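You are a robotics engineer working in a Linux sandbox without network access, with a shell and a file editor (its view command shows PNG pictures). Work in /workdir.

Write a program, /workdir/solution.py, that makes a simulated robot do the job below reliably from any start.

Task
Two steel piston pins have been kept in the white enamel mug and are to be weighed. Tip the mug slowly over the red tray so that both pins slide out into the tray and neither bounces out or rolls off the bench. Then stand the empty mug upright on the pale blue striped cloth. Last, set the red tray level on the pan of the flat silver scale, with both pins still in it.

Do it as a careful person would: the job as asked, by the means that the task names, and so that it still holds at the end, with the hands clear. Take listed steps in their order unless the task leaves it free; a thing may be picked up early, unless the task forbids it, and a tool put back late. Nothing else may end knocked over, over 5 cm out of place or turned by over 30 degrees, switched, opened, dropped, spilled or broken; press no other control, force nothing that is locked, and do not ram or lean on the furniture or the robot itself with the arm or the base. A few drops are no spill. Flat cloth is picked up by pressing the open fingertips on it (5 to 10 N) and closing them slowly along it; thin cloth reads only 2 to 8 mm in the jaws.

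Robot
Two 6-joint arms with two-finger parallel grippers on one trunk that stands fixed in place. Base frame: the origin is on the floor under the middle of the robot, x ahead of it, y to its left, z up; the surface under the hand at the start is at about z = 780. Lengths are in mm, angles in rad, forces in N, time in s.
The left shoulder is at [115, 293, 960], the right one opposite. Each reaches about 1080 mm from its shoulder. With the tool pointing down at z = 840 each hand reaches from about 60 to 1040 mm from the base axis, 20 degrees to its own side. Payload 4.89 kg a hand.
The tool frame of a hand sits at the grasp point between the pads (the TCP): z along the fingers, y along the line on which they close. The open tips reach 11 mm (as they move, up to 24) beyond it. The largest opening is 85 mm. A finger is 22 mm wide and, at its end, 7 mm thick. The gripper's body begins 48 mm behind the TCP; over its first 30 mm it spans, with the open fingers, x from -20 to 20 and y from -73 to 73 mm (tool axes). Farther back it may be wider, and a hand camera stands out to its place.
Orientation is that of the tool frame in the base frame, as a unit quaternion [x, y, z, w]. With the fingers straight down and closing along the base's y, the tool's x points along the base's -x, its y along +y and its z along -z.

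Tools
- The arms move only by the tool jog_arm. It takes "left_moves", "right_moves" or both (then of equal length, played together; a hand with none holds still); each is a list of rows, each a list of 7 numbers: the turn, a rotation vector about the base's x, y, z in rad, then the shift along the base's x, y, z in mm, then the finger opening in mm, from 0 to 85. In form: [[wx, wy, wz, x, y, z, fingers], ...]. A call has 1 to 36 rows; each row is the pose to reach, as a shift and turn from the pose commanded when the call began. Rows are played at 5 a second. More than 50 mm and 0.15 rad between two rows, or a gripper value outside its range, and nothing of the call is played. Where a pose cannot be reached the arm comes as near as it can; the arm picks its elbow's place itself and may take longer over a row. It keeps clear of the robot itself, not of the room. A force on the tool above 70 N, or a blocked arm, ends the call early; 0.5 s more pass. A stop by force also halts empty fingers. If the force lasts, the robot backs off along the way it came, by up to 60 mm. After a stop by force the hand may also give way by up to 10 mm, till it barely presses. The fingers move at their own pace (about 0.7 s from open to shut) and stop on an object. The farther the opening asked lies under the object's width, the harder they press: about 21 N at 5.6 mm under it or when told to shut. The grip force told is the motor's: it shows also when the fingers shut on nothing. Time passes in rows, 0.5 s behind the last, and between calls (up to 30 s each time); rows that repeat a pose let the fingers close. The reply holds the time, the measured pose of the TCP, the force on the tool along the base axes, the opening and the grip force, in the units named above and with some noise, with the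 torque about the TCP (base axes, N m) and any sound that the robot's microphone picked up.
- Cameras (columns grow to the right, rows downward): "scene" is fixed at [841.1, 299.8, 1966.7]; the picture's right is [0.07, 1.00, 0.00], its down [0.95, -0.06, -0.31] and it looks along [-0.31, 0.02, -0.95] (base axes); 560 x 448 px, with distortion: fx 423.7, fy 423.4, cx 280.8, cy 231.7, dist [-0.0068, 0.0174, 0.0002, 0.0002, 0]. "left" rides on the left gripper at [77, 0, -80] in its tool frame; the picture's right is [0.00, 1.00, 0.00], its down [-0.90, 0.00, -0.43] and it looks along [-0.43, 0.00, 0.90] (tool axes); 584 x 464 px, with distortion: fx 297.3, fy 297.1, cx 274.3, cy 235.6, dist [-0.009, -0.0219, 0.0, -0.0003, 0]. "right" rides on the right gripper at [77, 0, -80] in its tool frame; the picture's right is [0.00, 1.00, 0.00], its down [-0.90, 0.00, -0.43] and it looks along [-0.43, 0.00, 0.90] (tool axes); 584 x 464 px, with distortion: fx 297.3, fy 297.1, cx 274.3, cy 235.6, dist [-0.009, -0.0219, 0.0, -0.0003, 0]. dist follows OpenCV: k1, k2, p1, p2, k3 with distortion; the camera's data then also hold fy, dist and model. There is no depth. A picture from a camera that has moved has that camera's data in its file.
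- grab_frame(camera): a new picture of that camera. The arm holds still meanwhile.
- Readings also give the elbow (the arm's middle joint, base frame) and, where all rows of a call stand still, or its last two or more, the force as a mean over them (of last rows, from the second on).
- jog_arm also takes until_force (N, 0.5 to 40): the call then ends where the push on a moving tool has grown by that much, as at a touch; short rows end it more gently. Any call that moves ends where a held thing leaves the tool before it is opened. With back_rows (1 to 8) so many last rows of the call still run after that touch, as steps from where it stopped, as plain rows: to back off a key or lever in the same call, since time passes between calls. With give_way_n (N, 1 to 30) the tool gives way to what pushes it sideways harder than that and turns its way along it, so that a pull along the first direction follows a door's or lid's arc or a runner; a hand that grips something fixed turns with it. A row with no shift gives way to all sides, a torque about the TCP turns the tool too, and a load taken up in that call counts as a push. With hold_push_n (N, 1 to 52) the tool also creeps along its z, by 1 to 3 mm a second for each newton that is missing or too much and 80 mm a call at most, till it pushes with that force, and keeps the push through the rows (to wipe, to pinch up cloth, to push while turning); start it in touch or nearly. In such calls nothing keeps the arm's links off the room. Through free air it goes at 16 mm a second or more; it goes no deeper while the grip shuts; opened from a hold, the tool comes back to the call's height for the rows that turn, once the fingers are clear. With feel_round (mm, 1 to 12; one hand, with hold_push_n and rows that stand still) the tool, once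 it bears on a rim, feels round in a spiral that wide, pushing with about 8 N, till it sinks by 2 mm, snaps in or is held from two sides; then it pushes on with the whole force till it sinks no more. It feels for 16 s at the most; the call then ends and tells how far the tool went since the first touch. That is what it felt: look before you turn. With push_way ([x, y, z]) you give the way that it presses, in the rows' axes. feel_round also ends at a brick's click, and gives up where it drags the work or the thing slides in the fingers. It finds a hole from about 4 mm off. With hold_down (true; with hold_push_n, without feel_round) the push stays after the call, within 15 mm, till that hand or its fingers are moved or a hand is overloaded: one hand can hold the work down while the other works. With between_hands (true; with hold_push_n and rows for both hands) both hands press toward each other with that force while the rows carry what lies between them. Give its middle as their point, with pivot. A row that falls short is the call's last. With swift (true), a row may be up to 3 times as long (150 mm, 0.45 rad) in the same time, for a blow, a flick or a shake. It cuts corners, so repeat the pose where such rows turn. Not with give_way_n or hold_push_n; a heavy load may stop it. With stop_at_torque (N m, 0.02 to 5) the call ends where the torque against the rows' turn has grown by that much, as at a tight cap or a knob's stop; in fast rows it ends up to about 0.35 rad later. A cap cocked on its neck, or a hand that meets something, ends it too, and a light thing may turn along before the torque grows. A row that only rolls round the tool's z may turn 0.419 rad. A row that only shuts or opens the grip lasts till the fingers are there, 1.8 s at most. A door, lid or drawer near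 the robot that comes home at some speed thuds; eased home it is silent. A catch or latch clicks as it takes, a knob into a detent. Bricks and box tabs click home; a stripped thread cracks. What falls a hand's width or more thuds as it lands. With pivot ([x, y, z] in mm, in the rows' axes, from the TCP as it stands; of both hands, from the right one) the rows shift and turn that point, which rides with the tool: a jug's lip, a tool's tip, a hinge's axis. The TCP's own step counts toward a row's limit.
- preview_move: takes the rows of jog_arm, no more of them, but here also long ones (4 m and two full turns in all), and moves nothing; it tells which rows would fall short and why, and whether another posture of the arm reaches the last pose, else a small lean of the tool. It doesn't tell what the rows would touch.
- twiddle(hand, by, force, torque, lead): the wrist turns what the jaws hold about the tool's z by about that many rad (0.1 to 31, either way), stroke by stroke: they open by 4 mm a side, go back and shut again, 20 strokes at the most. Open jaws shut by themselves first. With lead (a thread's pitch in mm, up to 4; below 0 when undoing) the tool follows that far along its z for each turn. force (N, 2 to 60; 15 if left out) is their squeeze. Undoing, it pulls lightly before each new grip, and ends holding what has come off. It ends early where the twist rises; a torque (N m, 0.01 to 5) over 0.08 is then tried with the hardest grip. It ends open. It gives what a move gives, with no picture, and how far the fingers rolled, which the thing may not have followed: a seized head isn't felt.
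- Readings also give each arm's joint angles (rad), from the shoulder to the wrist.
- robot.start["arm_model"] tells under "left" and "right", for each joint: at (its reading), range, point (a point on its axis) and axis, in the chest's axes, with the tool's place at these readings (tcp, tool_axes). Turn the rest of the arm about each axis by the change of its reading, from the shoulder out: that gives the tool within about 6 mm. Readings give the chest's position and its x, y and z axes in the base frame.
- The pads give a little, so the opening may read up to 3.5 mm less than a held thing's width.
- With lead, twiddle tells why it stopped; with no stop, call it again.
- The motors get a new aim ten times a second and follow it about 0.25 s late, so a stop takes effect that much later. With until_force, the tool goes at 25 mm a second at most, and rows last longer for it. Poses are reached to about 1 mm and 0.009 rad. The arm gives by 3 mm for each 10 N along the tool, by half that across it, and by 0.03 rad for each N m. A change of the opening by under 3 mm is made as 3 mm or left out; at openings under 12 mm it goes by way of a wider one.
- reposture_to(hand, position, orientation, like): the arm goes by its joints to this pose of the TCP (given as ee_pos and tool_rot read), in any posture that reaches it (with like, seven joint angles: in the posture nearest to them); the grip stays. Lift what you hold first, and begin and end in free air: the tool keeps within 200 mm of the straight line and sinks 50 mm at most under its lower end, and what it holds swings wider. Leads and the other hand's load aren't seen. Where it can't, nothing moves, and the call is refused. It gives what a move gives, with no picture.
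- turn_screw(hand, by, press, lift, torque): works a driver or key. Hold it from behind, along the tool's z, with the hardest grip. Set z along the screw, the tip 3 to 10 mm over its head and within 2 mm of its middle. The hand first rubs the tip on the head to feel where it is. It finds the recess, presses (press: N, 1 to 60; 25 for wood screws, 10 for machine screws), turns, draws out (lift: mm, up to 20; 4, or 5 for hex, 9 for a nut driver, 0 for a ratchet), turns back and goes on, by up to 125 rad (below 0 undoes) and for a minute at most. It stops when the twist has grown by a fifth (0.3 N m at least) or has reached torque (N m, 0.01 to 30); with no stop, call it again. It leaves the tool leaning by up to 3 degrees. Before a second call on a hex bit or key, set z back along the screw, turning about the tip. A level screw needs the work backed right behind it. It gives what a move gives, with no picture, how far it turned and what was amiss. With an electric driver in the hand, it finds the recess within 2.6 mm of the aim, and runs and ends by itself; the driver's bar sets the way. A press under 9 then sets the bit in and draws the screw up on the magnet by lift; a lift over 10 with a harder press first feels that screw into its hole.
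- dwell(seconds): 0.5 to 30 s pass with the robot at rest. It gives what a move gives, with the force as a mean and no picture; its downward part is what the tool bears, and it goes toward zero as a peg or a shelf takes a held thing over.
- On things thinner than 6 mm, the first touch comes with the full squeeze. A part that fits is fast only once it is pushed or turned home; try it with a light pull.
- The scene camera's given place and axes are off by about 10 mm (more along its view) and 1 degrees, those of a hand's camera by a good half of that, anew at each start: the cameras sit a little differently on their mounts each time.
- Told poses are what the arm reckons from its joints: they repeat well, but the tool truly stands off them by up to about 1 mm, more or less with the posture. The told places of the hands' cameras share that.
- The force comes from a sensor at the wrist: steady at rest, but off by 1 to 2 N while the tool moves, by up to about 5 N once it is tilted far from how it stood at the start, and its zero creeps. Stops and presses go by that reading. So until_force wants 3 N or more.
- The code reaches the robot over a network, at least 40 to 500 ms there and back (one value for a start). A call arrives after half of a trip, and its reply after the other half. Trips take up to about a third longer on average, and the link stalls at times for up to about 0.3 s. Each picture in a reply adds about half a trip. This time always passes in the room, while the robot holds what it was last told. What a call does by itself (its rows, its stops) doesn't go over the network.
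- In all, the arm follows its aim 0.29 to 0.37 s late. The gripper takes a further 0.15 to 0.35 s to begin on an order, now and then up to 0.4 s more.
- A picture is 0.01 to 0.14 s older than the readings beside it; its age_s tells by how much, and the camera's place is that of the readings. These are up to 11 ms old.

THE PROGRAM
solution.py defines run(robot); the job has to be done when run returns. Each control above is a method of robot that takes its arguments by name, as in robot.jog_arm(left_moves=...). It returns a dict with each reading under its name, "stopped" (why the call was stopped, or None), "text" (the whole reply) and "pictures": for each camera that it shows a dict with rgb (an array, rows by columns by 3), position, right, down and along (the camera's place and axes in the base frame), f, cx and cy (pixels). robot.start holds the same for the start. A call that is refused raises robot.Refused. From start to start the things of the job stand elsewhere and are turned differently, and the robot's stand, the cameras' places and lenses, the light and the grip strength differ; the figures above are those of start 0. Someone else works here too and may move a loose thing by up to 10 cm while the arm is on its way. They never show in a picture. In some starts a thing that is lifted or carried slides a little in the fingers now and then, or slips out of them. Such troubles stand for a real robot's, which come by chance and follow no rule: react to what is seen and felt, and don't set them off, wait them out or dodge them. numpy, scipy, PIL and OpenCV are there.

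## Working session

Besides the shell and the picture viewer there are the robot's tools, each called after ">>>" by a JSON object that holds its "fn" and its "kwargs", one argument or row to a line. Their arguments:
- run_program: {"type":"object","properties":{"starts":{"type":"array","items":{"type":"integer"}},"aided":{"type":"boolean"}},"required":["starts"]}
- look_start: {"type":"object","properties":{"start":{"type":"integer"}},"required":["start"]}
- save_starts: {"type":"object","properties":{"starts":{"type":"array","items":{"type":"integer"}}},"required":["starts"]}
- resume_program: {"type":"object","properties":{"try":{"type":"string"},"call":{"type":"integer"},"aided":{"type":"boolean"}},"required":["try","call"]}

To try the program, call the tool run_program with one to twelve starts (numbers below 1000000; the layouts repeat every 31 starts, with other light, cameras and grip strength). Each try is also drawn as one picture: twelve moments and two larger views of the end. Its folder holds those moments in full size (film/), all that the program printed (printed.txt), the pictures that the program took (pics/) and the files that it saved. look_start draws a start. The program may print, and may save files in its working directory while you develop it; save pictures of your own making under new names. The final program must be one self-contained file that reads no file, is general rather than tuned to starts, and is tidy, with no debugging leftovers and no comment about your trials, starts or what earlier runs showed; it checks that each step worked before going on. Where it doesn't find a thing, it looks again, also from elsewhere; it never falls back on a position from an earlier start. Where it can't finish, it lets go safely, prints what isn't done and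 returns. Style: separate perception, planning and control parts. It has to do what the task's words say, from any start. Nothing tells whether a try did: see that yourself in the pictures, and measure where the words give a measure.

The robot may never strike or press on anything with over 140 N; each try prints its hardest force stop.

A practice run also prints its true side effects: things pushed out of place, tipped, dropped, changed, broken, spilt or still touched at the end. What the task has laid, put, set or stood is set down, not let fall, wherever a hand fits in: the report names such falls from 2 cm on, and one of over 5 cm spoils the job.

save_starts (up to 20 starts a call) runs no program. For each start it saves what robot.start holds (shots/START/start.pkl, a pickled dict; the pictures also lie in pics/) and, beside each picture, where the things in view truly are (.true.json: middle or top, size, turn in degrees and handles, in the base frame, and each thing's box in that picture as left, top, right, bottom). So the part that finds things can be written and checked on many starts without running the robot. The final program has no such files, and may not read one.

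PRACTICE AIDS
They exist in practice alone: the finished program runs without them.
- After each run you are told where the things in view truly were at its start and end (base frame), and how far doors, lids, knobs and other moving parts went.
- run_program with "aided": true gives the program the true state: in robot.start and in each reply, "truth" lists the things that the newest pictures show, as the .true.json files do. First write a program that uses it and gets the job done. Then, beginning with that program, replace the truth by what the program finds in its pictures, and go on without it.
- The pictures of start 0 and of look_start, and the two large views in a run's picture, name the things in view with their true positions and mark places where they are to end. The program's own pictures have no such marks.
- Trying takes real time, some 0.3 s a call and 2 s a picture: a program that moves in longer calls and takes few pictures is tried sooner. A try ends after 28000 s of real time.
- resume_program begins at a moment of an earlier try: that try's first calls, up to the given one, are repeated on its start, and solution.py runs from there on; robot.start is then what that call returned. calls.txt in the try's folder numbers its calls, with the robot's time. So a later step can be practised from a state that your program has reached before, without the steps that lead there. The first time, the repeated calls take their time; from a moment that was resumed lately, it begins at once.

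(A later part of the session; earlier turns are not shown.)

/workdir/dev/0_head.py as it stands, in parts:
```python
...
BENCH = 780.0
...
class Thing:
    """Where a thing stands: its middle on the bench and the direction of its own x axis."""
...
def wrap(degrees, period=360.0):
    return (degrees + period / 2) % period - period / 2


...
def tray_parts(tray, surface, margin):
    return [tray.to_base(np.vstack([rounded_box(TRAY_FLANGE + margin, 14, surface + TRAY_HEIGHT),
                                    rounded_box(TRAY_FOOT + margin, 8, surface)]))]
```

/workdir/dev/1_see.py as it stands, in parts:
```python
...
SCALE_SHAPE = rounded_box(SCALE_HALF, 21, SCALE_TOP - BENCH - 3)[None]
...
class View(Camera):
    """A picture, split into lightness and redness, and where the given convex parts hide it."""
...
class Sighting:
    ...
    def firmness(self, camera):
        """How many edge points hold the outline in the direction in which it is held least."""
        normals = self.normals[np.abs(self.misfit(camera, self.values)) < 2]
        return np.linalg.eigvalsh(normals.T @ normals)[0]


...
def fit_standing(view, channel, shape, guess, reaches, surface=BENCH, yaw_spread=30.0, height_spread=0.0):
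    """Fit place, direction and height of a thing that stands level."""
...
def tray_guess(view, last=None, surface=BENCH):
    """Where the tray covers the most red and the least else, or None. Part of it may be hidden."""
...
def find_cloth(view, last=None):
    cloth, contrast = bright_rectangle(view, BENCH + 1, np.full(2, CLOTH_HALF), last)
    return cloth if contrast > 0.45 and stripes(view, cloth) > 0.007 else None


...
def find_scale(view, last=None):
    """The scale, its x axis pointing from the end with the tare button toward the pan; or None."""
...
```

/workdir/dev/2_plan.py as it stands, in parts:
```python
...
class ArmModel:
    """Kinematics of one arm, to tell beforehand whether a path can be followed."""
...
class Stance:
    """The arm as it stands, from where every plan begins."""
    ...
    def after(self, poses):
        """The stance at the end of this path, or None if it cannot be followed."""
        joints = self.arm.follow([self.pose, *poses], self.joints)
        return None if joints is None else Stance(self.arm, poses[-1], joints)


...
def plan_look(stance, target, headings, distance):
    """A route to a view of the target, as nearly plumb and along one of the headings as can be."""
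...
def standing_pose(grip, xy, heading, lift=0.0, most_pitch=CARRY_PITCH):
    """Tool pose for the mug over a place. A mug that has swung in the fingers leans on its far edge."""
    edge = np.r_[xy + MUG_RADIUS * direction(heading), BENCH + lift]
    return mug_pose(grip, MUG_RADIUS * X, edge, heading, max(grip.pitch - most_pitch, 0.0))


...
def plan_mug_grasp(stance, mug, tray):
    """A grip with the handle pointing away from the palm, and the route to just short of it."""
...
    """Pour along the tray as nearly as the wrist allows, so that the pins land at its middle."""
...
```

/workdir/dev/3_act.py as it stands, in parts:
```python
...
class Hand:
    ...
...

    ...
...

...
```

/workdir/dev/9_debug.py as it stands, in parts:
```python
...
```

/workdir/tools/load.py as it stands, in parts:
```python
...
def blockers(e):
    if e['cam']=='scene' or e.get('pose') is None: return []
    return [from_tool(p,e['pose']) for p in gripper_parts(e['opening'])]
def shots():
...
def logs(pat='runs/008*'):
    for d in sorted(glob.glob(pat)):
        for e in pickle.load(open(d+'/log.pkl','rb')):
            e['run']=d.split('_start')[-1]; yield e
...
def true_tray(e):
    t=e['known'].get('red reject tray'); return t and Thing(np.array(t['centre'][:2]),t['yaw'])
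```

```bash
            route = plan_route(stance, backed_off(pose, 80), [pose, shifted(pose, MUG_CARRY * Z)], BENCH + 170)
            if route:
                return grip, route
    return None


def plan_standing(stance, grip, xy, short_by=0.0):
    """A route that carries the mug over a place or short of it, and the most pitch for setting it down."""
    headings = [h for wanted in (stance.pose[3], 270, 255, 240, 225, 285, 200, 150, 90)
                for h in stance.arm.headings(wanted, xy)]
    if short_by:
        headings.sort(key=lambda h: abs(h - 265))
    for most_pitch, heading in product((80, 74, CARRY_PITCH, 60), headings):
        over = standing_pose(grip, xy, heading, MUG_CARRY, min(most_pitch, CARRY_PITCH))
        goal = shifted(over, np.r_[-short_by * direction(heading), short_by / 8])
        up = stance.pose.copy()
        up[2] = max(up[2], over[2])
        turned = np.r_[up[:3], heading, up[4:]]
        down = standing_pose(grip, xy, heading, -6.0, most_pitch)
        for route in ([up, turned, goal], [up, goal]):
            if stance.after([*route, over, down, backed_off(down, 80)]):
                return route, most_pitch
    return None


@dataclass
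class Pour:
    """A way of pouring: the hand's heading, and the place of the mug's lip in the tray's frame."""
    heading: float
    lip: np.ndarray

    def hover(self, grip, tray):
        """The hand hangs over the tray where it sees the far end, and the pins still stay in the mug."""
        xy = tray.xy + 15.0 * direction(self.heading)
        return np.r_[xy, BENCH + 185.0, self.heading, max(grip.pitch - 70.0, 0.0), 0.0]

    def pose(self, grip, tray, tilt, least=LIP_LOWEST):
        """The lowest pose at this tilt, with the lip over its place, at which mug and hand clear the tray."""
        lip = np.array([MUG_RIM, 0.0, MUG_HEIGHT])
        pose = mug_pose(grip, lip, tray.to_base(np.r_[self.lip, BENCH]), self.heading, tilt)
        mug = np.vstack(held_mug_parts(grip, pose))
        inside = box_distance(tray.to_local(mug), TRAY_INSIDE) < -6
        mug_needs = BENCH + np.where(inside, TRAY_FLOOR, TRAY_HEIGHT) + 5 - mug[:, 2]
        hand_needs = BENCH + TRAY_HEIGHT + 5 - from_tool(hand_points(2 * MUG_RADIUS), pose)[:, 2]
        return shifted(pose, Z * max(mug_needs.max(), hand_needs.max(), least))


def plan_pour(stance, grip, tray):
    """Pour along the tray as nearly as the wrist allows, so that the pins land at its middle."""
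    skews = [0] + [sign * skew for skew in (8, 16, 24, 32, 40, 50, 60, 75, 90) for sign in (1, -1)]
    for skew in skews:
        pours = [Pour(heading, -30.0 * direction(end + skew)) for end in (0, 180)
                 for heading in stance.arm.headings(tray.yaw + end + skew, tray.xy)]
        for pour in sorted(pours, key=lambda one: abs(one.heading - stance.pose[3])):
            hover = pour.hover(grip, tray)
            plumb = np.r_[hover[:3], stance.pose[3], hover[4:]]
            level = np.r_[tray.xy, stance.pose[2:]]
            for route in ([level, plumb, hover], [plumb, hover]):
                arrived = stance.after(route)
                if arrived:
                    tipping = [pour.pose(grip, tray, tilt) for tilt in (POUR_BEGINS, 110, POUR_ENDS + 4)]
                    if arrived.after([*tipping, shifted(tipping[-1], 60 * Z), hover]):
                        return pour, route
                    break
    return None


@dataclass
class TrayGrip:
    """The hand on a long wall of the tray: the place along it, which wall, how deep, how turned."""
    along: float
    side: int
    height: float
    swing: float
    pitch: float

    def pose(self, tray, surface, slope=0.0):
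        """Tool pose for the tray on a surface, the held wall raised by tilting about the far edge."""
        hinge = np.array([self.along, -self.side * TRAY_FOOT[1], 0.0])
        held = np.array([self.along, self.side * TRAY_WALL, self.height + abs(self.pitch) / 10])
        tilt = turn(X, self.side * slope)
        axes = turn(Z, tray.yaw) @ tilt @ tool_axes([0, 0, 0, self.swing, self.pitch, 0])
        return pose_of(tray.to_base(hinge + tilt @ (held - hinge)) + surface * Z, axes, tray.yaw + self.swing)


def pins_in_the_way(pins, grip):
    """Whether a pin lies where the inner finger goes, or so askew that it would roll along the tray."""
    for pin in pins:
        axis = pin.to_base(grid(np.linspace(-1, 1, 7) * PIN_LENGTH / 2, [0]))
        by_finger = (np.abs(axis[:, 0] - grip.along) < 30) & (grip.side * axis[:, 1] > 22)
        if by_finger.any() or abs(wrap(pin.yaw, 180)) > 20:
            return True
    return False


def pan_places(scale):
    """The ways the tray can stand on the pan: across the scale, so that the display stays free."""
    return [Thing(scale.to_base([PAN_OFFSET, 0.0]), scale.yaw + 90 + 180 * k) for k in range(-4, 5)]


def plan_tray_grasp(stance, tray, surface, pins, scale, clutter):
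    """A grip at the balance point, the route to just above it, and the place on the pan."""
    along = sum(pin.xy[0] for pin in pins) * PIN_WEIGHT / (2 * PIN_WEIGHT + TRAY_WEIGHT)
    grips = [TrayGrip(along, side, TRAY_GRIP_DEEP, heading - tray.yaw, pitch)
             for side, flip, pitch in product((1, -1), (0, 180), (0, 15, -12, 28))
             for heading in stance.arm.headings(tray.yaw + flip, tray.xy)]

    def drawback(grip):
        return (abs(grip.pitch) / 10 + 2.0 * (clutter[grip.side] > 0.6) + pins_in_the_way(pins, grip)
                + abs(tray.yaw + grip.swing - stance.pose[3]) / 400)

    for grip in sorted(grips, key=drawback):
        lifted = grip.pose(tray, TRAY_CARRY, TRAY_SLOPE)
        route = plan_route(stance, grip.pose(tray, surface + 60), [grip.pose(tray, surface), lifted], BENCH + 150)
        if route is None:
            continue
        holding = stance.after([*route, lifted])
        for place in sorted(pan_places(scale), key=lambda one: abs(one.yaw - tray.yaw))[:3]:
            if holding.after([grip.pose(place, TRAY_CARRY + 10, TRAY_SLOPE), grip.pose(place, SCALE_TOP - 8)]):
                return grip, route, place
    return None
'''
open(p,'w').write(s)
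EOF
cat > dev/3_act.py <<'EOF'


# ======================================================================================
# Control
# ======================================================================================

OPEN = 85.0
SHUT = 0.0
ROWS_A_CALL = 30
RIGHT_HAND_PARKED = np.array([420.0, -420.0, 1180.0, 180.0, 0.0, 0.0])
WIDE_VIEWS = [np.array([x, y, 1200.0, 180.0, 0.0, 0.0])
              for x, y in ((430, 400), (430, 680), (430, 120), (700, 380))]
ATTEMPTS = 5


class Setback(Exception):
    """A step did not go as planned."""


def required(result, trouble):
    if result is None:
        raise Setback(trouble)
    return result


class Hand:
    """Moves one hand and keeps its latest readings."""

    def __init__(self, robot, side):
        self.robot, self.side = robot, side
        self.arm = ArmModel(robot.start, side)
        self.opening = OPEN
        self.read(robot.start, 180.0)

    def read(self, reply, heading):
        axes = Rotation.from_quat(reply[f"{self.side}_tool_rot"]).as_matrix()
        self.pose = pose_of(reply[f"{self.side}_ee_pos"], axes, heading)
        self.width = reply[f"{self.side}_grip_width"]
        self.stance = Stance(self.arm, self.pose, np.array(reply[f"{self.side}_joint angles"])[self.arm.used])

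    def play(self, poses, **options):
        """Play one call of rows. Returns why it was stopped, or None."""
        back = tool_axes(self.pose).T
        rows = [np.r_[Rotation.from_matrix(tool_axes(pose) @ back).as_rotvec(), pose[:3] - self.pose[:3],
                      self.opening].tolist() for pose in poses]
        try:
            reply = self.robot.jog_arm(**{f"{self.side}_moves": rows}, **options)
        except self.robot.Refused as refusal:
            raise Setback(f"a move was refused ({refusal})") from refusal
        self.read(reply, poses[len(poses) // 2][3])
        return reply["stopped"]

    def move(self, way, speed=200.0, turn_speed=35.0, **options):
        """Follow the waypoints at so many mm and degrees a second. True if a touch ended the move."""
        poses = between([self.pose, *way], speed / 5, turn_speed / 5)
        for first in range(0, len(poses), ROWS_A_CALL):
            part = poses[first:first + ROWS_A_CALL]
            stopped = self.play(part, **options)
            if stopped and options:
                return True
            if stopped:
                raise Setback(stopped)
            if np.abs(self.pose - part[-1]).max() > 6:
                raise Setback("the hand fell short of its aim")
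        return False

    def feel_to(self, goal, force, speed=20.0):
        """Go slowly to the goal. True if something was touched on the way."""
        return self.move([goal], speed, 10.0, until_force=force)

    def grip(self, opening):
        self.opening = opening
        self.play([self.pose])

    def load(self):
        """The downward force on the hand at rest, with the sensor's own offset."""
        reply = self.robot.dwell(seconds=0.8)
        self.read(reply, self.pose[3])
        return -reply[f"{self.side}_contact_force"][2]

    def lower_until_borne(self, goal, force):
        """Lower what is held until the surface under it takes weight off the hand."""
        hanging = self.load()
        for _ in range(4):
            touched = self.feel_to(goal, force, 12.0)
            if self.load() < hanging - 0.8 or not touched:
                return

    def withdraw(self):
        """Draw the fingers back: level at first, out from under a rim, then along themselves."""
        level = shifted(self.pose, np.r_[-28 * np.sin(np.radians(self.pose[4])) * direction(self.pose[3]), 0])
        self.move([level, backed_off(level, 65)], 50.0)


class Scout:
    """Takes the hand camera where it is needed and remembers where the things were last seen."""

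    def __init__(self, robot, hand):
        self.robot, self.hand = robot, hand
        self.mount = None
        self.mug = self.tray = self.cloth = self.scale = None
        self.picture = None

    def look(self, blockers=()):
        self.picture = self.robot.grab_frame(camera="left")["pictures"]["left"]
        return self.look_again(blockers)

    def look_again(self, blockers):
        """The latest picture, with the fingers and the given parts masked."""
        fingers = [from_tool(part, self.hand.pose) for part in gripper_parts(self.hand.width)]
        return View(self.picture, self.mount, [*fingers, *blockers])

    def look_at(self, thing, z, headings, distance):
        route = plan_look(self.hand.stance, np.r_[thing.xy, z], headings, distance)
        self.hand.move(required(route, "no view of the place can be reached"))
        return self.look()

    def wide_views(self):
        for pose in WIDE_VIEWS:
            route = plan_route(self.hand.stance, pose)
            if route:
                self.hand.move(route)
                yield self.look()
            yield View(self.robot.grab_frame(camera="scene")["pictures"]["scene"])

    def locate(self, name, last, spot, inspect):
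        """Inspect the place where a thing was last seen, then those spotted in wide views."""
        spotted = (guess for view in self.wide_views() for guess in spot(view))
        for guess in chain([last], spotted):
            for _ in range(3):
                if guess is None or not plan_look(self.hand.stance, np.r_[guess.xy, BENCH], [270], 300):
                    break
                found = inspect(guess)
                if found is not None and found.distance(guess) < 35:
                    return found
                guess = found
        raise Setback(f"the {name} was not found")

    def locate_mug(self, distance=250.0):
        self.mug = self.locate("mug", self.mug, mug_guesses, lambda guess: find_mug(
            self.look_at(guess, BENCH + MUG_HEIGHT, [270], distance), guess, self.cloth))

    def locate_tray(self):
        def inspect(guess):
            surface = self.surface_under(guess)
            view = self.look_at(guess, surface + 20, [guess.yaw, guess.yaw + 180], 290)
            return find_tray(view, guess, surface)

        self.tray = self.locate("tray", self.tray, lambda view: [tray_guess(view)], inspect)

    def locate_cloth(self):
        self.cloth = self.locate("cloth", self.cloth, lambda view: [find_cloth(view)], lambda guess: find_cloth(
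            self.look_at(guess, BENCH, [270], 380), guess))

    def locate_scale(self):
        self.scale = self.locate("scale", self.scale, lambda view: [find_scale(view)], lambda guess: find_scale(
            self.look_at(guess, SCALE_TOP, [guess.yaw + 90, guess.yaw - 90], 300), guess))

    def surface_under(self, tray):
        on_scale = self.scale is not None and box_distance(self.scale.to_local(tray.xy), SCALE_HALF) < 0
        return SCALE_TOP if on_scale else BENCH

    def survey(self):
        """Find everything roughly, then learn how the camera sits from three views of the mug."""
        self.mount = None
        view = next(self.wide_views())
        self.tray, self.cloth, self.scale = tray_guess(view), find_cloth(view), find_scale(view)
        self.mug = next(iter(mug_guesses(view)), None)
        self.locate_mug(300.0)
        sightings = [sight_mug(self.look_again(()), self.mug.xy)]
        for heading, distance in ((140, 260), (250, 200)):
            view = self.look_at(self.mug, BENCH + MUG_HEIGHT, [heading], distance)
            sightings.append(sight_mug(view, self.mug.xy))
        mount, misfit = calibrate([required(one, "the mug has left its place") for one in sightings])
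        if misfit > 0.8:
            raise Setback("the views of the mug disagree")
        self.mount = mount
        if self.cloth is None:
            self.locate_cloth()


class MugWork:
    """Takes, tips and stands the mug. grip tells how it sits in the fingers, and is None without it."""

    def __init__(self, hand, scout):
        self.hand, self.scout = hand, scout
        self.grip = None

    def take(self):
        hand, scout = self.hand, self.scout
        scout.locate_mug()
        grip, route = required(plan_mug_grasp(hand.stance, scout.mug, scout.tray), "the mug is out of reach")
        hand.grip(OPEN)
        hand.move(route)
        fit = required(sight_mug(scout.look(), scout.mug.xy), "the mug has left its place")
        scout.mug = replace(scout.mug, xy=fit.values[:2])
        pose = standing_pose(grip, scout.mug.xy, route[-1][3])
        hand.move([backed_off(pose, 70), backed_off(pose, 45)], 80.0)
        self.close_on(grip, pose)

    def close_on(self, grip, pose):
        """Ease the open fingers round the mug, shut them and lift it."""
        hand = self.hand
        if hand.feel_to(pose, 8.0):
            raise Setback("the fingers met something on their way round the mug")
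        seen = required(sight_held_mug(self.scout.look_whole(), hand.pose, grip), "the mug is not between the fingers")
        if np.linalg.norm(seen.tcp - grip.tcp) > 8:
            raise Setback("the mug has left its place")
        hand.grip(SHUT)
        if abs(hand.width - 2 * MUG_RADIUS) > 4:
            raise Setback("the fingers did not shut on the mug's body")
        self.grip = seen
        hand.move([shifted(pose, 20 * Z)], 25.0)
        hand.move([shifted(pose, MUG_CARRY * Z)], 60.0)
        self.watch()

    def watch(self):
        """See how the mug sits in the fingers now. Returns the view past it."""
        seen = sight_held_mug(self.scout.look_whole(), self.hand.pose, self.grip)
        if seen is None and self.hand.width < MUG_RADIUS:
            self.grip = None
            raise Setback("the mug has left the fingers")
        self.grip = seen or self.grip
        return self.scout.look_again(held_mug_parts(self.grip, self.hand.pose))

    def hover_over_tray(self):
        """Bring the mug over the tray, following the tray if it is not where it was. Returns the pour."""
        for _ in range(4):
            tray = self.scout.tray
            pour, route = required(plan_pour(self.hand.stance, self.grip, tray), "the tray is out of reach")
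            self.hand.move(route[:1], 110.0, 20.0)
            self.hand.move(route[1:], 80.0, 20.0)
            view = self.watch()
            guess = required(tray_guess(view, tray), "the tray has left its place")
            seen = sight_tray(view, tray) or sight_tray(view, guess)
            self.scout.tray = seen or guess
            if seen is not None and seen.distance(tray) < 12 and abs(seen.yaw - tray.yaw) < 6:
                return pour
        raise Setback("the tray cannot be made out under the mug")

    def tip(self, pour, most):
        """Tip the mug slowly with its lip low in the tray, then draw it up off the pins."""
        hand, tray = self.hand, self.scout.tray
        hand.move([pour.pose(self.grip, tray, POUR_BEGINS - 8, 75.0)], 50.0, 14.0)
        self.watch()
        hand.move([pour.pose(self.grip, tray, POUR_BEGINS)], 30.0, 8.0)
        for tilts in np.array_split(np.arange(POUR_BEGINS + 1, most + 1, 2.0), 3):
            self.watch()
            way = [pour.pose(self.grip, tray, tilt) for tilt in tilts]
            while way and not hand.stance.after(way):
                way.pop()
            hand.move(way, 25.0, 3.5)
        hand.move([shifted(hand.pose, 60 * Z)], 30.0)
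        hand.move([pour.hover(self.grip, tray)], 80.0, 25.0)

    def pour(self):
        """Tip the pins into the tray. The hand getting lighter, or the pins lying there, tells it is done."""
        if self.grip is None:
            self.take()
        poured = 0.0
        for most in (POUR_ENDS, POUR_UTMOST):
            pour = self.hover_over_tray()
            before = self.hand.load()
            self.tip(pour, most)
            poured += before - self.hand.load()
            if len(find_pins(self.watch(), self.scout.tray)) == 2 or poured > 1.6 * PIN_WEIGHT:
                return
        raise Setback("the pins did not both come out")

    def set_down(self, xy):
        """Stand the mug at this place and open the fingers, low enough to be free of its rim."""
        hand = self.hand
        route, most_pitch = required(plan_standing(hand.stance, self.grip, xy), "the mug's place is out of reach")
        heading = route[-1][3]
        hand.move(route, 110.0, 30.0)
        self.watch()
        hand.move([standing_pose(self.grip, xy, heading, 25.0, most_pitch)], 60.0, 15.0)
        self.watch()
        hand.lower_until_borne(standing_pose(self.grip, xy, heading, -6.0, most_pitch), 4.0)
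        self.scout.mug = Thing(xy, heading + self.grip.handle)
        self.grip = None
        hand.grip(OPEN)
        low = standing_pose(nominal_grip(CARRY_PITCH, 0), xy, heading)[2]
        hand.feel_to(shifted(hand.pose, min(low - hand.pose[2], 0.0) * Z), 8.0)
        hand.withdraw()

    def stand_on_cloth(self):
        hand, scout = self.hand, self.scout
        if self.grip is None and self.stands_on_cloth():
            return
        if self.grip is None:
            self.take()
        route, _ = required(plan_standing(hand.stance, self.grip, scout.cloth.xy, 240.0), "the cloth is out of reach")
        hand.move(route, 110.0, 30.0)
        scout.cloth = find_cloth(self.watch(), scout.cloth) or scout.cloth
        self.set_down(scout.cloth.xy)
        if not self.stands_on_cloth():
            raise Setback("the mug does not stand well on the cloth")

    def stands_on_cloth(self):
        scout = self.scout
        scout.locate_mug(330.0)
        cloth = find_cloth(scout.look_again(standing_mug_parts(scout.mug)), scout.cloth)
        if cloth is None:
            scout.locate_cloth()
        scout.cloth = cloth or scout.cloth
        return scout.mug.distance(scout.cloth) < CLOTH_HALF - MUG_RADIUS - 20

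    def put_back(self):
        if self.grip is not None and self.hand.width > 1.5:
            self.set_down(self.scout.mug.xy)
        self.grip = None


class TrayWork:
    """Carries the tray to the scale. grip tells how it is held, and is None while it stands free."""

    def __init__(self, hand, scout):
        self.hand, self.scout = hand, scout
        self.grip = None

    def inspect(self):
        """Find the tray from above. Returns that view, the height it stands at and the pins in it."""
        scout = self.scout
        scout.locate_tray()
        view, surface = scout.look_again(()), scout.surface_under(scout.tray)
        return view, surface, find_pins(view, scout.tray, surface)

    def close_on(self, grip, route, surface):
        hand, scout = self.hand, self.scout
        hand.grip(TRAY_OPENING)
        hand.move(route)
        view = scout.look()
        seen = sight_tray(view, scout.tray, surface) or tray_guess(view, scout.tray, surface)
        if seen is None or seen.distance(scout.tray) > 12:
            raise Setback("the tray has left its place")
        if hand.feel_to(grip.pose(scout.tray, surface), 6.0):
            raise Setback("the fingers met something on their way down the tray's wall")
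        hand.grip(SHUT)
        if not 1.5 < hand.width < 8:
            raise Setback("the fingers did not shut on the tray's wall")
        self.grip = grip

    def roll_pins_aside(self, grip, route, surface, slope):
        """Raise one wall a little by its top, so that the pins roll to the other wall."""
        shallow = replace(grip, height=TRAY_GRIP_SHALLOW)
        self.close_on(shallow, route, surface)
        self.hand.move([shallow.pose(self.scout.tray, surface, slope)], 10.0, 5.0)
        self.hand.load()
        self.hand.move([shallow.pose(self.scout.tray, surface)], 10.0, 5.0)
        self.release()

    def take(self):
        """Grip the tray at its balance point and lift it. Returns its place on the pan."""
        hand, scout = self.hand, self.scout
        for slope in (6.0, 10.0, None):
            view, surface, pins = self.inspect()
            clutter = {side: clutter_beside(view, scout.tray, side) for side in (1, -1)}
            grip, route, place = required(plan_tray_grasp(hand.stance, scout.tray, surface, pins, scout.scale, clutter),
                                          "the tray is out of reach")
            if slope is None or not pins_in_the_way(pins, grip):
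                break
            self.roll_pins_aside(grip, route, surface, slope)
        self.close_on(grip, route, surface)
        hand.move([grip.pose(scout.tray, surface, TRAY_SLOPE + 1)], 10.0, 4.0)
        hand.load()
        hand.move([grip.pose(scout.tray, surface + 15, TRAY_SLOPE)], 15.0, 5.0)
        hand.move([grip.pose(scout.tray, TRAY_CARRY, TRAY_SLOPE)], 60.0)
        return place

    def carry_to_pan(self, place):
        """Stop beside the place, where a corner of the scale shows past the tray. Returns the place as seen."""
        hand, scout, grip = self.hand, self.scout, self.grip
        beside = [replace(place, xy=place.to_base([0.0, -grip.side * aside])) for aside in (70.0, 35.0, 0.0)]
        halt = required(next((one for one in beside if hand.stance.after([grip.pose(one, TRAY_CARRY, TRAY_SLOPE)])), None),
                        "the scale is out of reach")
        hand.move([grip.pose(halt, TRAY_CARRY, TRAY_SLOPE)], 100.0, 18.0)
        scout.scale = required(sight_scale(scout.look(tray_parts(halt, TRAY_CARRY - 5, 8.0)), scout.scale),
                               "the scale has left its place")
        return min(pan_places(scout.scale), key=lambda one: abs(one.yaw - place.yaw))

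    def set_down(self, place, surface):
        hand, grip = self.hand, self.grip
        hand.move([grip.pose(place, TRAY_CARRY, TRAY_SLOPE)], 100.0, 18.0)
        hand.move([grip.pose(place, surface + 35, TRAY_SLOPE)], 50.0, 5.0)
        hand.lower_until_borne(grip.pose(place, surface - 8), 6.0)
        self.scout.tray = place
        self.release()

    def release(self):
        self.grip = None
        self.hand.grip(TRAY_OPENING)
        self.hand.move([shifted(self.hand.pose, 65 * Z)], 60.0)

    def set_on_scale(self):
        scout = self.scout
        if scout.surface_under(scout.tray) == BENCH:
            scout.locate_scale()
        self.set_down(self.carry_to_pan(self.take()), SCALE_TOP)
        self.hand.grip(OPEN)
        _, surface, pins = self.inspect()
        scout.scale = sight_scale(scout.look_again(tray_parts(scout.tray, surface, 2.0)), scout.scale) or scout.scale
        place = pan_places(scout.scale)[0]
        if scout.tray.distance(place) > 15 or abs(wrap(scout.tray.yaw - place.yaw, 180)) > 12:
            raise Setback("the tray does not stand well on the pan")
        if len(pins) < 2:
            print(f"Only {len(pins)} of the two pins can be seen in the tray.")

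    def put_back(self):
        if self.grip is not None and self.hand.width > 1.5:
            self.set_down(self.scout.tray, self.scout.surface_under(self.scout.tray))
        self.grip = None


class Job:
    """Runs the steps in their order. After a setback it puts down what it holds and tries again."""

    def __init__(self, robot):
        self.right = Hand(robot, "right")
        self.hand = Hand(robot, "left")
        self.scout = Scout(robot, self.hand)
        self.mug = MugWork(self.hand, self.scout)
        self.tray = TrayWork(self.hand, self.scout)

    def prepare(self):
        self.right.move([RIGHT_HAND_PARKED])
        self.scout.survey()

    def empty_mug(self):
        if len(self.tray.inspect()[2]) < 2:
            self.mug.pour()

    def let_go(self):
        """Put back what is held and take the hand up and away."""
        hand = self.hand
        for _ in range(3):
            try:
                self.mug.put_back()
                self.tray.put_back()
                if hand.pose[2] < CLUTTER_TOP:
                    hand.grip(max(hand.opening, min(hand.width + 13, OPEN)))
                    hand.withdraw()
                hand.move([shifted(hand.pose, max(BENCH + 170 - hand.pose[2], 0) * Z)], 100.0)
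                hand.grip(OPEN)
                return
            except Setback as setback:
                print(f"While letting go: {setback}.")

    def attempt(self, step):
        for _ in range(ATTEMPTS):
            try:
                step()
                return True
            except Setback as setback:
                print(f"Setback: {setback}.")
                self.let_go()
        return False

    def run(self):
        steps = [("finding the things", self.prepare),
                 ("tipping the pins into the tray", self.empty_mug),
                 ("standing the mug on the cloth", self.mug.stand_on_cloth),
                 ("setting the tray on the scale", self.tray.set_on_scale)]
        for number, (_, step) in enumerate(steps):
            if not self.attempt(step):
                print("Not done: " + "; ".join(name for name, _ in steps[number:]) + ".")
                return
        print("Done.")


def run(robot):
    Job(robot).run()
EOF
python3 - <<'EOF'
p='/workdir/dev/0_head.py'; s=open(p).read()
s=s.replace("from itertools import product","from itertools import chain, product"); open(p,'w').write(s)
p='/workdir/dev/3_act.py'; s=open(p).read()
s=s.replace('''    def look(self, blockers=()):
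        self.picture = self.robot.grab_frame(camera="left")["pictures"]["left"]
        return self.look_again(blockers)

    def look_again(self, blockers):
''','''    def look_whole(self):
        self.picture = self.robot.grab_frame(camera="left")["pictures"]["left"]
        return View(self.picture, self.mount)

    def look(self, blockers=()):
        self.look_whole()
        return self.look_again(blockers)

    def look_again(self, blockers=()):
''').replace("look_again(())","look_again()")
open(p,'w').write(s)
EOF
cat > dev/9_debug.py <<'EOF'


# ---- development trace (not part of the final program) ----
import pickle as _pk, sys as _sys, time as _time
_LOG=[]; _S={'known':{}, 't':0}
def _fmt(v):
    if isinstance(v,Thing): return '(%.0f,%.0f,y%.0f)'%(*v.xy,v.yaw)
    if isinstance(v,MugGrip): return 'G(%.0f,%.0f,p%.0f,h%.0f)'%(v.tcp[0],v.tcp[2],v.pitch,v.handle)
    if isinstance(v,Sighting): return 'S(%.1f,%.1f,z%.0f m%.2f)'%(*v.values[:2],v.values[3],v.match)
    if isinstance(v,TrayGrip): return 'TG(a%.0f s%d sw%.0f p%.0f)'%(v.along,v.side,v.swing,v.pitch)
    if isinstance(v,Pour): return 'Pour(h%.0f %s)'%(v.heading,v.lip.round())
    if isinstance(v,(list,tuple)):
        if len(v) and isinstance(v[-1],np.ndarray) and v[-1].shape==(6,) and isinstance(v,list): return 'R%d%s'%(len(v),v[-1].round().astype(int).tolist())
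        return '['+' '.join(_fmt(x) for x in v)+']'
    if isinstance(v,np.ndarray): return str(v.round(1).tolist())
    if isinstance(v,float): return '%.2f'%v
    return str(v)
_TR=[]
def _say(s): _TR.append('%6.1f %s'%(_S['t'],s))
def _wrap(name):
    f=globals()[name]
    def g(*a,**k):
        t=_time.process_time(); r=f(*a,**k); t=_time.process_time()-t
        _say('   %s -> %s%s'%(name,_fmt(r),' (%.1fs)'%t if t>1 else '')); return r
    globals()[name]=g
for _n in 'sight_mug sight_held_mug handle_direction_ mug_guesses tray_guess sight_tray find_cloth sight_scale find_scale find_mug find_pins clutter_beside calibrate plan_mug_grasp plan_pour plan_standing plan_tray_grasp'.split():
    if _n in globals(): _wrap(_n)
class _Robot:
    def __init__(s,r): s.r=r; s.start=r.start; s.Refused=r.Refused; s.n=0
    def __getattr__(s,name):
        def f(**k):
            rep=getattr(s.r,name)(**k); s.n+=1
            if 'time_s' in rep: _S['t']=rep['time_s']
            fr=_sys._getframe(1); names=[]
            while fr:
                if fr.f_code.co_name in ('attempt','run'): break
                if fr.f_code.co_name not in ('look','look_whole','play','move','<lambda>','<genexpr>','locate','look_at'): names.append(fr.f_code.co_name)
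                fr=fr.f_back
            tag='/'.join(names[::-1][-3:])
            if name=='grab_frame':
                tr=rep.get('truth',[]); t=''
                pins=[x for x in tr if 'piston pin' in x['name']]
                for x in tr:
                    _S['known'][x['name']]=x
                    if any(q in x['name'] for q in ('mug','red reject','piston pin','rag','scale pan')):
                        t+=' %s%s'%(x['name'].split()[-1],[int(round(v)) for v in x.get('centre',x.get('top'))]+[int(x[q]) for q in('yaw','tilt') if q in x])
                if pins: _S['known']['pins']=pins
                j=_S['job']
                _LOG.append(dict(tag=tag,n=s.n,cam=k['camera'],pic=rep['pictures'][k['camera']],truth=tr,known=dict(_S['known']),pose=j.hand.pose.copy(),opening=j.hand.width,mount=j.scout.mount,grip=j.mug.grip and vars(j.mug.grip)))
                _say('#%d pic%d %s %s w%.1f%s'%(s.n,len(_LOG)-1,tag,j.hand.pose.round().astype(int).tolist(),j.hand.width,t.replace(', ',',')))
            elif name=='dwell': _say('#%d dwell %s F%s T%s w%.1f'%(s.n,tag,rep['left_contact_force'],rep['left_ft_torque'],rep['left_grip_width']))
            elif rep.get('stopped'): _say('#%d STOP %s %s w%.1f z%.1f'%(s.n,tag,rep['stopped'][:110],rep['left_grip_width'],rep['left_ee_pos'][2]))
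            for l in rep['text'].split('\n'):
                if 'sound' in l or 'heard' in l: _say('#%d SOUND %s %s'%(s.n,tag,l[:120]))
            return rep
        return f
_print=print
def print(*a): _say('PRINT '+' '.join(map(str,a))); _print('%.0f'%_S['t'],*[str(x)[:150] for x in a])
def run(robot):
    try:
        _S['job']=job=Job(_Robot(robot)); job.run()
    finally:
        _pk.dump(_LOG,open('log.pkl','wb')); open('trace.txt','w').write('\n'.join(_TR)+'\n')
EOF
cat > build.sh <<'EOF'
#!/bin/sh
cd /workdir
if [ "$1" = dev ]; then cat dev/0_head.py dev/1_see.py dev/2_plan.py dev/3_act.py dev/9_debug.py > solution.py
else cat dev/0_head.py dev/1_see.py dev/2_plan.py dev/3_act.py > solution.py; fi
python3 -c "import solution" && wc -l solution.py
EOF
chmod +x build.sh; ./build.sh dev; python3 -m pyflakes solution.py 2>&1 | head
```

```text
1416 solution.py
python3.13: No module named pyflakes
```

```bash
cd /workdir && cat > tools/t_rest.py <<'EOF'
exec(open('tools/load.py').read())
ref=pickle.load(open('tools/mounts.pkl','rb'))
def d(t,xy): return '--' if t is None else '%.0f/%.0f'%(np.linalg.norm(t.xy-xy[:2]),t.yaw)
for e in [e for e in shots() if e['cam']=='scene'][:12]+[e for e in logs() if e['tag'] in ('over',)]:
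    v=View(e['pic'],None,blockers(e)); k=e['known']; t0=time.time()
    print(e['run'],e['tag'],'C',d(find_cloth(v),np.array(k['cotton rag']['centre'])),'S',d(find_scale(v),np.array(k['bench scale pan']['top'])-[18,0,0]),'T',d(tray_guess(v),true_tray(e).xy),round(time.time()-t0,1))
for e in [e for e in logs() if e['tag'] in ('overscale','final','scale')]:
    t=true_tray(e); k=e['known']; z=k['red reject tray']['centre'][2]-22
    v=View(e['pic'],ref[e['run']],blockers(e)+tray_parts(t,z,4)); xy=np.array(k['bench scale pan']['top'][:2])-[18,0]
    f=fit_standing(v, v.light, SCALE_SHAPE, Thing(xy+[3,2],0), (8, 4, 2.5))
    print(e['run'],e['tag'],f.values[:3]-np.r_[xy,0],round(f.match,2),round(f.visible,2),f.match and round(f.firmness(v),1))
EOF
python3 tools/t_rest.py
cat > tools/feas2.py <<'EOF'
import pickle,re,sys,time
exec(open('dev/0_head.py').read()+open('dev/2_plan.py').read())
np.set_printoptions(precision=0,suppress=True,linewidth=200)
st=pickle.load(open('shots/0/start.pkl','rb'))
arm=ArmModel(st,'left')
S=Stance(arm,np.r_[st['left_ee_pos'],180,0,0],np.array(st['left_joint angles'])[arm.used])
for mxy in ((340,240),(340,390),(390,340),(290,300),(260,340),(440,300)):
    mug=Thing(np.array(mxy,float),-90); far=Thing(np.array([400,800.])); t=time.time()
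    s=S; o=[]
    for h,dd in ((270,300),(140,260),(250,200)):
        r=plan_look(s,np.r_[mug.xy,860],[h],dd); s=s.after(r); o.append(r[-1][3:5])
    g=plan_mug_grasp(s,mug,far)
    if not g: print(mxy,o,'none'); continue
    grip,r=g; s=s.after(r+[standing_pose(grip,mug.xy,r[-1][3],85)])
    a=plan_standing(s,grip,mug.xy+[23,-242],240); b=plan_standing(s.after(a[0]),grip,mug.xy+[23,-242])
    print(mxy,o,grip.pitch,grip.handle,a[0][-1],a[1],b[0][-1],b[1],round(time.time()-t,1))
mug=Thing(np.array([340,340.]),-90); grip,r=plan_mug_grasp(S,mug,far); H=S.after(r+[standing_pose(grip,mug.xy,r[-1][3],85)])
for xy in ((300,500),(356,488),(300,560),(420,520),(330,650),(300,820),(450,800),(250,480)):
    o=[];o2=[];t=time.time()
    for yaw in range(0,180,22):
        T=Thing(np.array(xy,float),yaw); p=plan_pour(H,grip,T)
        o.append('   --   ' if p is None else '%3d/%3d%s'%(wrap(p[0].heading-yaw,180),p[0].heading,' ' if plan_standing(H.after(p[1]),grip,np.array([363,0.]),240) else '!'))
        r=plan_look(S,np.r_[xy,800],[yaw,yaw+180],290)
        p=plan_tray_grasp(S.after(r),T,BENCH,[],Thing(np.array([850,225.]),0),{1:0,-1:0})
        o2.append('     --      ' if p is None else '%2d/%3d/%3d/%3d '%(p[0].side,p[0].pitch,p[1][-1][3],p[2].yaw+p[0].swing))
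    print(xy,''.join(o),round((time.time()-t)/9,1)); print('     ',''.join(o2))
EOF
python3 tools/feas2.py
```

```text
s0 start C 14/0 S 13/-0 T 4/175 7.8
s1 start C 12/0 S 11/-0 T 10/85 8.1
s2 start C 29/0 S 21/-1 T 34/75 7.0
s3 start C 2/0 S 6/0 T 11/10 6.7
s4 start C 24/0 S 23/0 T 23/80 6.8
s5 start C 25/0 S 15/1 T 20/40 7.5
s6 start C -- S 15/1 T 15/110 6.7
s7 start C 23/0 S 15/-0 T 30/65 5.8
s8 start C 12/0 S 11/-0 T 8/50 6.2
s9 start C 25/0 S 30/1 T 30/45 6.0
s10 start C -- S 14/-0 T 25/155 5.6
s11 start C 17/0 S 17/-0 T 14/75 5.2
1 over C 12/0 S 3/-1 T 10/80 5.9
12 over C 3/0 S -- T 4/30 5.3
15 over C 2/0 S -- T 4/160 5.2
2 over C 7/0 S 16/0 T 17/70 6.6
3 over C 4/0 S -- T 7/10 7.3
6 over C -- S -- T 12/105 7.5
1 scale [ 1.8  0.8 -0. ] 1.0 1.0 37.4
1 overscale [3. 2. 0.] 0.0 0.0 0.0
1 final [1.5 1.1 0.2] 1.0 0.57 7.0
12 scale [-0.6  1.5  0.2] 1.0 0.78 22.4
15 scale [0.1 0.9 0.1] 1.0 1.0 39.3
2 scale [-0.1  0.3 -0.1] 1.0 1.0 39.3
2 overscale [-0.   0.9 -0.2] 1.0 0.3 4.5
2 final [0.  0.7 0.1] 1.0 0.36 9.1
3 scale [-1. -0. -0.] 1.0 1.0 39.3
3 overscale [3. 2. 0.] 0.0 0.0 0.0
3 final [-0.8  0.3  0. ] 1.0 0.57 8.0
6 scale [-0.8 -0.6  0.2] 1.0 0.61 18.9
(340, 240) [array([270.,  12.]), array([140.,  12.]), array([250.,  12.])] 68 0 [426. 234. 946. 255.  68.   0.] 80 [364.   2. 916. 255.  68.   0.] 80 0.3
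(340, 390) [array([270.,  12.]), array([140.,  12.]), array([250.,  12.])] 68 0 [363. 393. 946. 270.  68.   0.] 80 [363. 153. 916. 270.  68.   0.] 80 0.2
(390, 340) [array([270.,  12.]), array([140.,  12.]), array([250.,  12.])] 68 0 [413. 343. 946. 270.  68.   0.] 80 [413. 103. 916. 270.  68.   0.] 80 0.2
(290, 300) [array([270.,  12.]), array([140.,  12.]), array([250.,  12.])] 68 36 [376. 294. 946. 255.  68.   0.] 80 [314.  62. 916. 255.  68.   0.] 80 0.6
(260, 340) [array([250.,  12.]), array([140.,  12.]), array([230.,  12.])] none
(440, 300) [array([270.,  12.]), array([140.,  12.]), array([250.,  12.])] 68 0 [463. 303. 946. 270.  68.   0.] 80 [463.  63. 916. 270.  68.   0.] 80 0.2
(300, 500) -24/336 -50/332  60/284  40/286  24/292   8/298   0/312   0/334 -24/332  0.8
       1/  0/180/ 90  1/ 15/202/270 -1/  0/224/270 -1/  0/246/270 -1/  0/268/270 -1/  0/110/ 90 -1/  0/132/ 90 -1/  0/154/ 90 -1/  0/176/ 90 
(356, 488)   0/360  -8/374  24/ 68   0/ 66   0/268   0/290   0/312   0/334   0/356  0.5
       1/  0/180/ 90  1/  0/202/270  1/  0/224/270 -1/  0/246/270 -1/  0/268/270 -1/  0/110/ 90 -1/  0/132/ 90 -1/  0/154/ 90  1/  0/176/ 90 
(300, 560)   0/360   0/382 -16/388  24/ 90   0/ 88   0/110   0/312   0/334   0/356  0.5
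       1/  0/180/ 90  1/  0/202/270 -1/  0/224/270 -1/  0/246/270 -1/  0/268/270 -1/  0/110/ 90 -1/  0/132/ 90 -1/  0/154/ 90 -1/  0/176/ 90 
(420, 520)   0/360  -8/374  16/240   0/246   0/268   0/290   0/312   0/334   0/356  0.4
       1/  0/180/ 90  1/  0/202/270  1/  0/224/270  1/  0/246/270  1/  0/268/270  1/  0/110/ 90  1/  0/132/ 90  1/  0/154/ 90  1/  0/176/ 90 
(330, 650)   0/360   0/382  -8/396  24/270   0/ 88   0/290   0/312   0/334   0/356  0.5
       1/  0/180/ 90  1/  0/202/270  1/  0/224/270  1/  0/246/270  1/  0/268/270  1/  0/110/ 90  1/  0/132/ 90  1/  0/154/ 90  1/  0/176/ 90 
(300, 820)   0/360   0/202   0/224   0/246   0/268   0/290   0/312   0/334   0/356  0.4
       1/  0/180/ 90  1/  0/202/270  1/  0/224/270  1/  0/246/270  1/  0/268/270  1/  0/110/ 90  1/  0/132/ 90  1/  0/154/ 90  1/  0/176/ 90 
(450, 800)   0/360   0/202   0/224   0/246   0/268   0/290   0/312   0/334   0/356  0.4
       1/  0/180/ 90  1/  0/202/270  1/  0/224/270  1/  0/246/270  1/  0/268/270  1/  0/110/ 90  1/  0/132/ 90  1/  0/154/ 90  1/  0/176/ 90 
(250, 480)    --      --      --      --      --      --      --      --      --    0.9
       1/ 15/180/ 90      --      -1/ 15/224/270 -1/ 15/246/270 -1/ 15/268/270      --      -1/ 15/132/ 90 -1/ 15/154/ 90 -1/ 15/176/ 90 
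```

>>> {"fn": "run_program", "kwargs": {
  "starts": [0,6],
  "aided": true
}}

```text
start 0: the program ran to its end; ended at 253 s after 118 calls; force stops 0; side effects: none; picture: runs/010_start0/film.png
truly, at the start (base frame, mm): enamel mug middle [390.0, 325.0, 820.0], turned -90.0 degrees; red reject tray middle [432.0, 769.0, 802.0], turned -3.0 degrees; steel piston pin middle [374.0, 340.0, 817.0], turned -90.0 degrees; steel piston pin middle [406.0, 340.0, 817.0], turned -90.0 degrees; cotton rag middle [413.0, 98.0, 781.0], its own corners [[306.0, 195.0, 781.0], [314.0, -3.0, 781.0], [513.0, 5.0, 781.0], [505.0, 202.0, 781.0]], 100% lying open; bench scale pan top [868.0, 325.0, 798.0], turned -90.0 degrees; red stop knob middle [588.0, 459.0, 852.0], slid to 0.0 (shut 0.0, open 7.0); white lot card middle [605.0, -60.0, 781.0], turned -87.0 degrees; extractor switch middle [585.0, 392.0, 834.0], turned to 40.0 degrees (shut -40.0, open 40.0); ink pad middle [650.0, 110.0, 788.0], turned -90.0 degrees; grade dial middle [585.0, 328.0, 834.0], turned to -45.0 degrees (shut -45.0, open 45.0); green start button middle [588.0, 525.0, 826.0], slid to -0.0 (shut 0.0, open 2.0); blue reset button middle [588.0, 269.0, 826.0], slid to -0.0 (shut 0.0, open 2.0); rubber stamp middle [680.0, 209.0, 819.0], turned -90.0 degrees; dark piston middle [803.0, 20.0, 822.0], turned -15.0 degrees; dark piston middle [803.0, -82.0, 822.0], turned 60.0 degrees
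truly, at the end (base frame, mm): enamel mug middle [412.0, 79.0, 821.0], turned -90.0 degrees; red reject tray middle [433.0, 769.0, 802.0], turned -3.0 degrees; steel piston pin middle [460.0, 722.0, 797.0], turned 92.0 degrees; steel piston pin middle [449.0, 762.0, 797.0], turned 119.0 degrees; cotton rag middle [413.0, 98.0, 781.0], its own corners [[306.0, 195.0, 781.0], [314.0, -3.0, 781.0], [513.0, 4.0, 781.0], [505.0, 202.0, 781.0]], 100% lying open; bench scale pan top [868.0, 325.0, 798.0], turned -90.0 degrees; green start button middle [588.0, 525.0, 826.0], slid to -0.0 (shut 0.0, open 2.0); dark piston middle [707.0, 763.0, 822.0], turned 28.0 degrees; red stop knob middle [588.0, 459.0, 852.0], slid to 0.0 (shut 0.0, open 7.0); dark piston middle [734.0, 884.0, 822.0], turned -75.0 degrees; extractor switch middle [585.0, 392.0, 834.0], turned to 40.0 degrees (shut -40.0, open 40.0); computer mouse middle [735.0, 500.0, 802.0], turned -78.0 degrees; dark piston middle [707.0, 978.0, 822.0], turned -20.0 degrees; blue mouse mat middle [775.0, 543.0, 781.0], turned -78.0 degrees; dark piston middle [831.0, 790.0, 822.0], turned 10.0 degrees; silver piston middle [833.0, 610.0, 821.0], turned -30.0 degrees
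truly, parts that move: red stop knob slides from 0 (shut) to 7 (open) mm: 0 at the start, 0 to 0 on the way, 0 at the end; extractor switch turns from -40 (shut) to 40 (open) degrees: 40 at the start, 40 to 40 on the way, 40 at the end; grade dial turns from -45 (shut) to 45 (open) degrees: -45 at the start, -45 to -45 on the way, -45 at the end; green start button slides from 0 (shut) to 2 (open) mm: -0 at the start, -0 to -0 on the way, -0 at the end; blue reset button slides from 0 (shut) to 2 (open) mm: -0 at the start, -0 to -0 on the way, -0 at the end; bench scale tare button slides from 0 (shut) to 2 (open) mm: -0 at the start, -0 to -0 on the way, -0 at the end
145 Setback: the fingers met something on their way down the tray's wall.
169 Setback: the fingers met something on their way down the tray's wall.
194 Setback: the fingers met something on their way down the tray's wall.
219 Setback: the fingers met something on their way down the tray's wall.
245 Setback: the fingers met something on their way down the tray's wall.
252 Not done: setting the tray on the scale.

start 6: the program ran to its end; ended at 242 s after 117 calls; force stops 0; side effects: none; picture: runs/010_start6/film.png
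truly, at the start (base frame, mm): enamel mug middle [340.0, 225.0, 820.0], turned -90.0 degrees; red reject tray middle [308.0, 557.0, 802.0], turned -73.0 degrees; steel piston pin middle [324.0, 240.0, 817.0], turned -90.0 degrees; steel piston pin middle [356.0, 240.0, 817.0], turned -90.0 degrees; cotton rag middle [363.0, -2.0, 781.0], its own corners [[256.0, 95.0, 781.0], [264.0, -103.0, 781.0], [463.0, -95.0, 781.0], [455.0, 102.0, 781.0]], 100% lying open; bench scale pan top [818.0, 225.0, 798.0], turned -90.0 degrees; green start button middle [538.0, 425.0, 826.0], slid to -0.0 (shut 0.0, open 2.0); red stop knob middle [538.0, 359.0, 852.0], slid to 0.0 (shut 0.0, open 7.0); blue reset button middle [538.0, 169.0, 826.0], slid to -0.0 (shut 0.0, open 2.0); dark piston middle [657.0, 663.0, 822.0], turned 28.0 degrees; grade dial middle [535.0, 228.0, 834.0], turned to -45.0 degrees (shut -45.0, open 45.0); ink pad middle [600.0, 10.0, 788.0], turned -90.0 degrees; extractor switch middle [535.0, 293.0, 834.0], turned to 40.0 degrees (shut -40.0, open 40.0)
truly, at the end (base frame, mm): enamel mug middle [349.0, -30.0, 821.0], turned -105.0 degrees; red reject tray middle [308.0, 557.0, 802.0], turned -73.0 degrees; steel piston pin middle [308.0, 520.0, 797.0], turned -155.0 degrees; steel piston pin middle [343.0, 541.0, 797.0], turned -155.0 degrees; cotton rag middle [363.0, -2.0, 781.0], its own corners [[256.0, 95.0, 781.0], [264.0, -103.0, 781.0], [463.0, -95.0, 781.0], [455.0, 102.0, 781.0]], 100% lying open; bench scale pan top [818.0, 225.0, 798.0], turned -90.0 degrees; green start button middle [538.0, 425.0, 826.0], slid to -0.0 (shut 0.0, open 2.0); red stop knob middle [538.0, 359.0, 852.0], slid to 0.0 (shut 0.0, open 7.0); extractor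 switch middle [535.0, 293.0, 834.0], turned to 40.0 degrees (shut -40.0, open 40.0); dark piston middle [657.0, 663.0, 822.0], turned 28.0 degrees; computer mouse middle [685.0, 400.0, 802.0], turned -78.0 degrees; grade dial middle [535.0, 228.0, 834.0], turned to -45.0 degrees (shut -45.0, open 45.0); blue mouse mat middle [725.0, 444.0, 781.0], turned -77.0 degrees; dark piston middle [684.0, 784.0, 822.0], turned -75.0 degrees; blue reset button middle [538.0, 169.0, 826.0], slid to -0.0 (shut 0.0, open 2.0); silver piston middle [783.0, 510.0, 821.0], turned -30.0 degrees
truly, parts that move: green start button slides from 0 (shut) to 2 (open) mm: -0 at the start, -0 to -0 on the way, -0 at the end; red stop knob slides from 0 (shut) to 7 (open) mm: 0 at the start, 0 to 0 on the way, 0 at the end; blue reset button slides from 0 (shut) to 2 (open) mm: -0 at the start, -0 to -0 on the way, -0 at the end; grade dial turns from -45 (shut) to 45 (open) degrees: -45 at the start, -45 to -45 on the way, -45 at the end; extractor switch turns from -40 (shut) to 40 (open) degrees: 40 at the start, 40 to 40 on the way, 40 at the end; bench scale tare button slides from 0 (shut) to 2 (open) mm: -0 at the start, -0 to -0 on the way, -0 at the end; gauge needle turns from 0 (shut) to 342 (open) degrees: -0 at the start, -0 to -0 on the way, -0 at the end
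139 Setback: the fingers met something on their way down the tray's wall.
163 Setback: the fingers met something on their way down the tray's wall.
187 Setback: the fingers met something on their way down the tray's wall.
211 Setback: the fingers met something on their way down the tray's wall.
235 Setback: the fingers met something on their way down the tray's wall.
242 Not done: setting the tray on the scale.
```

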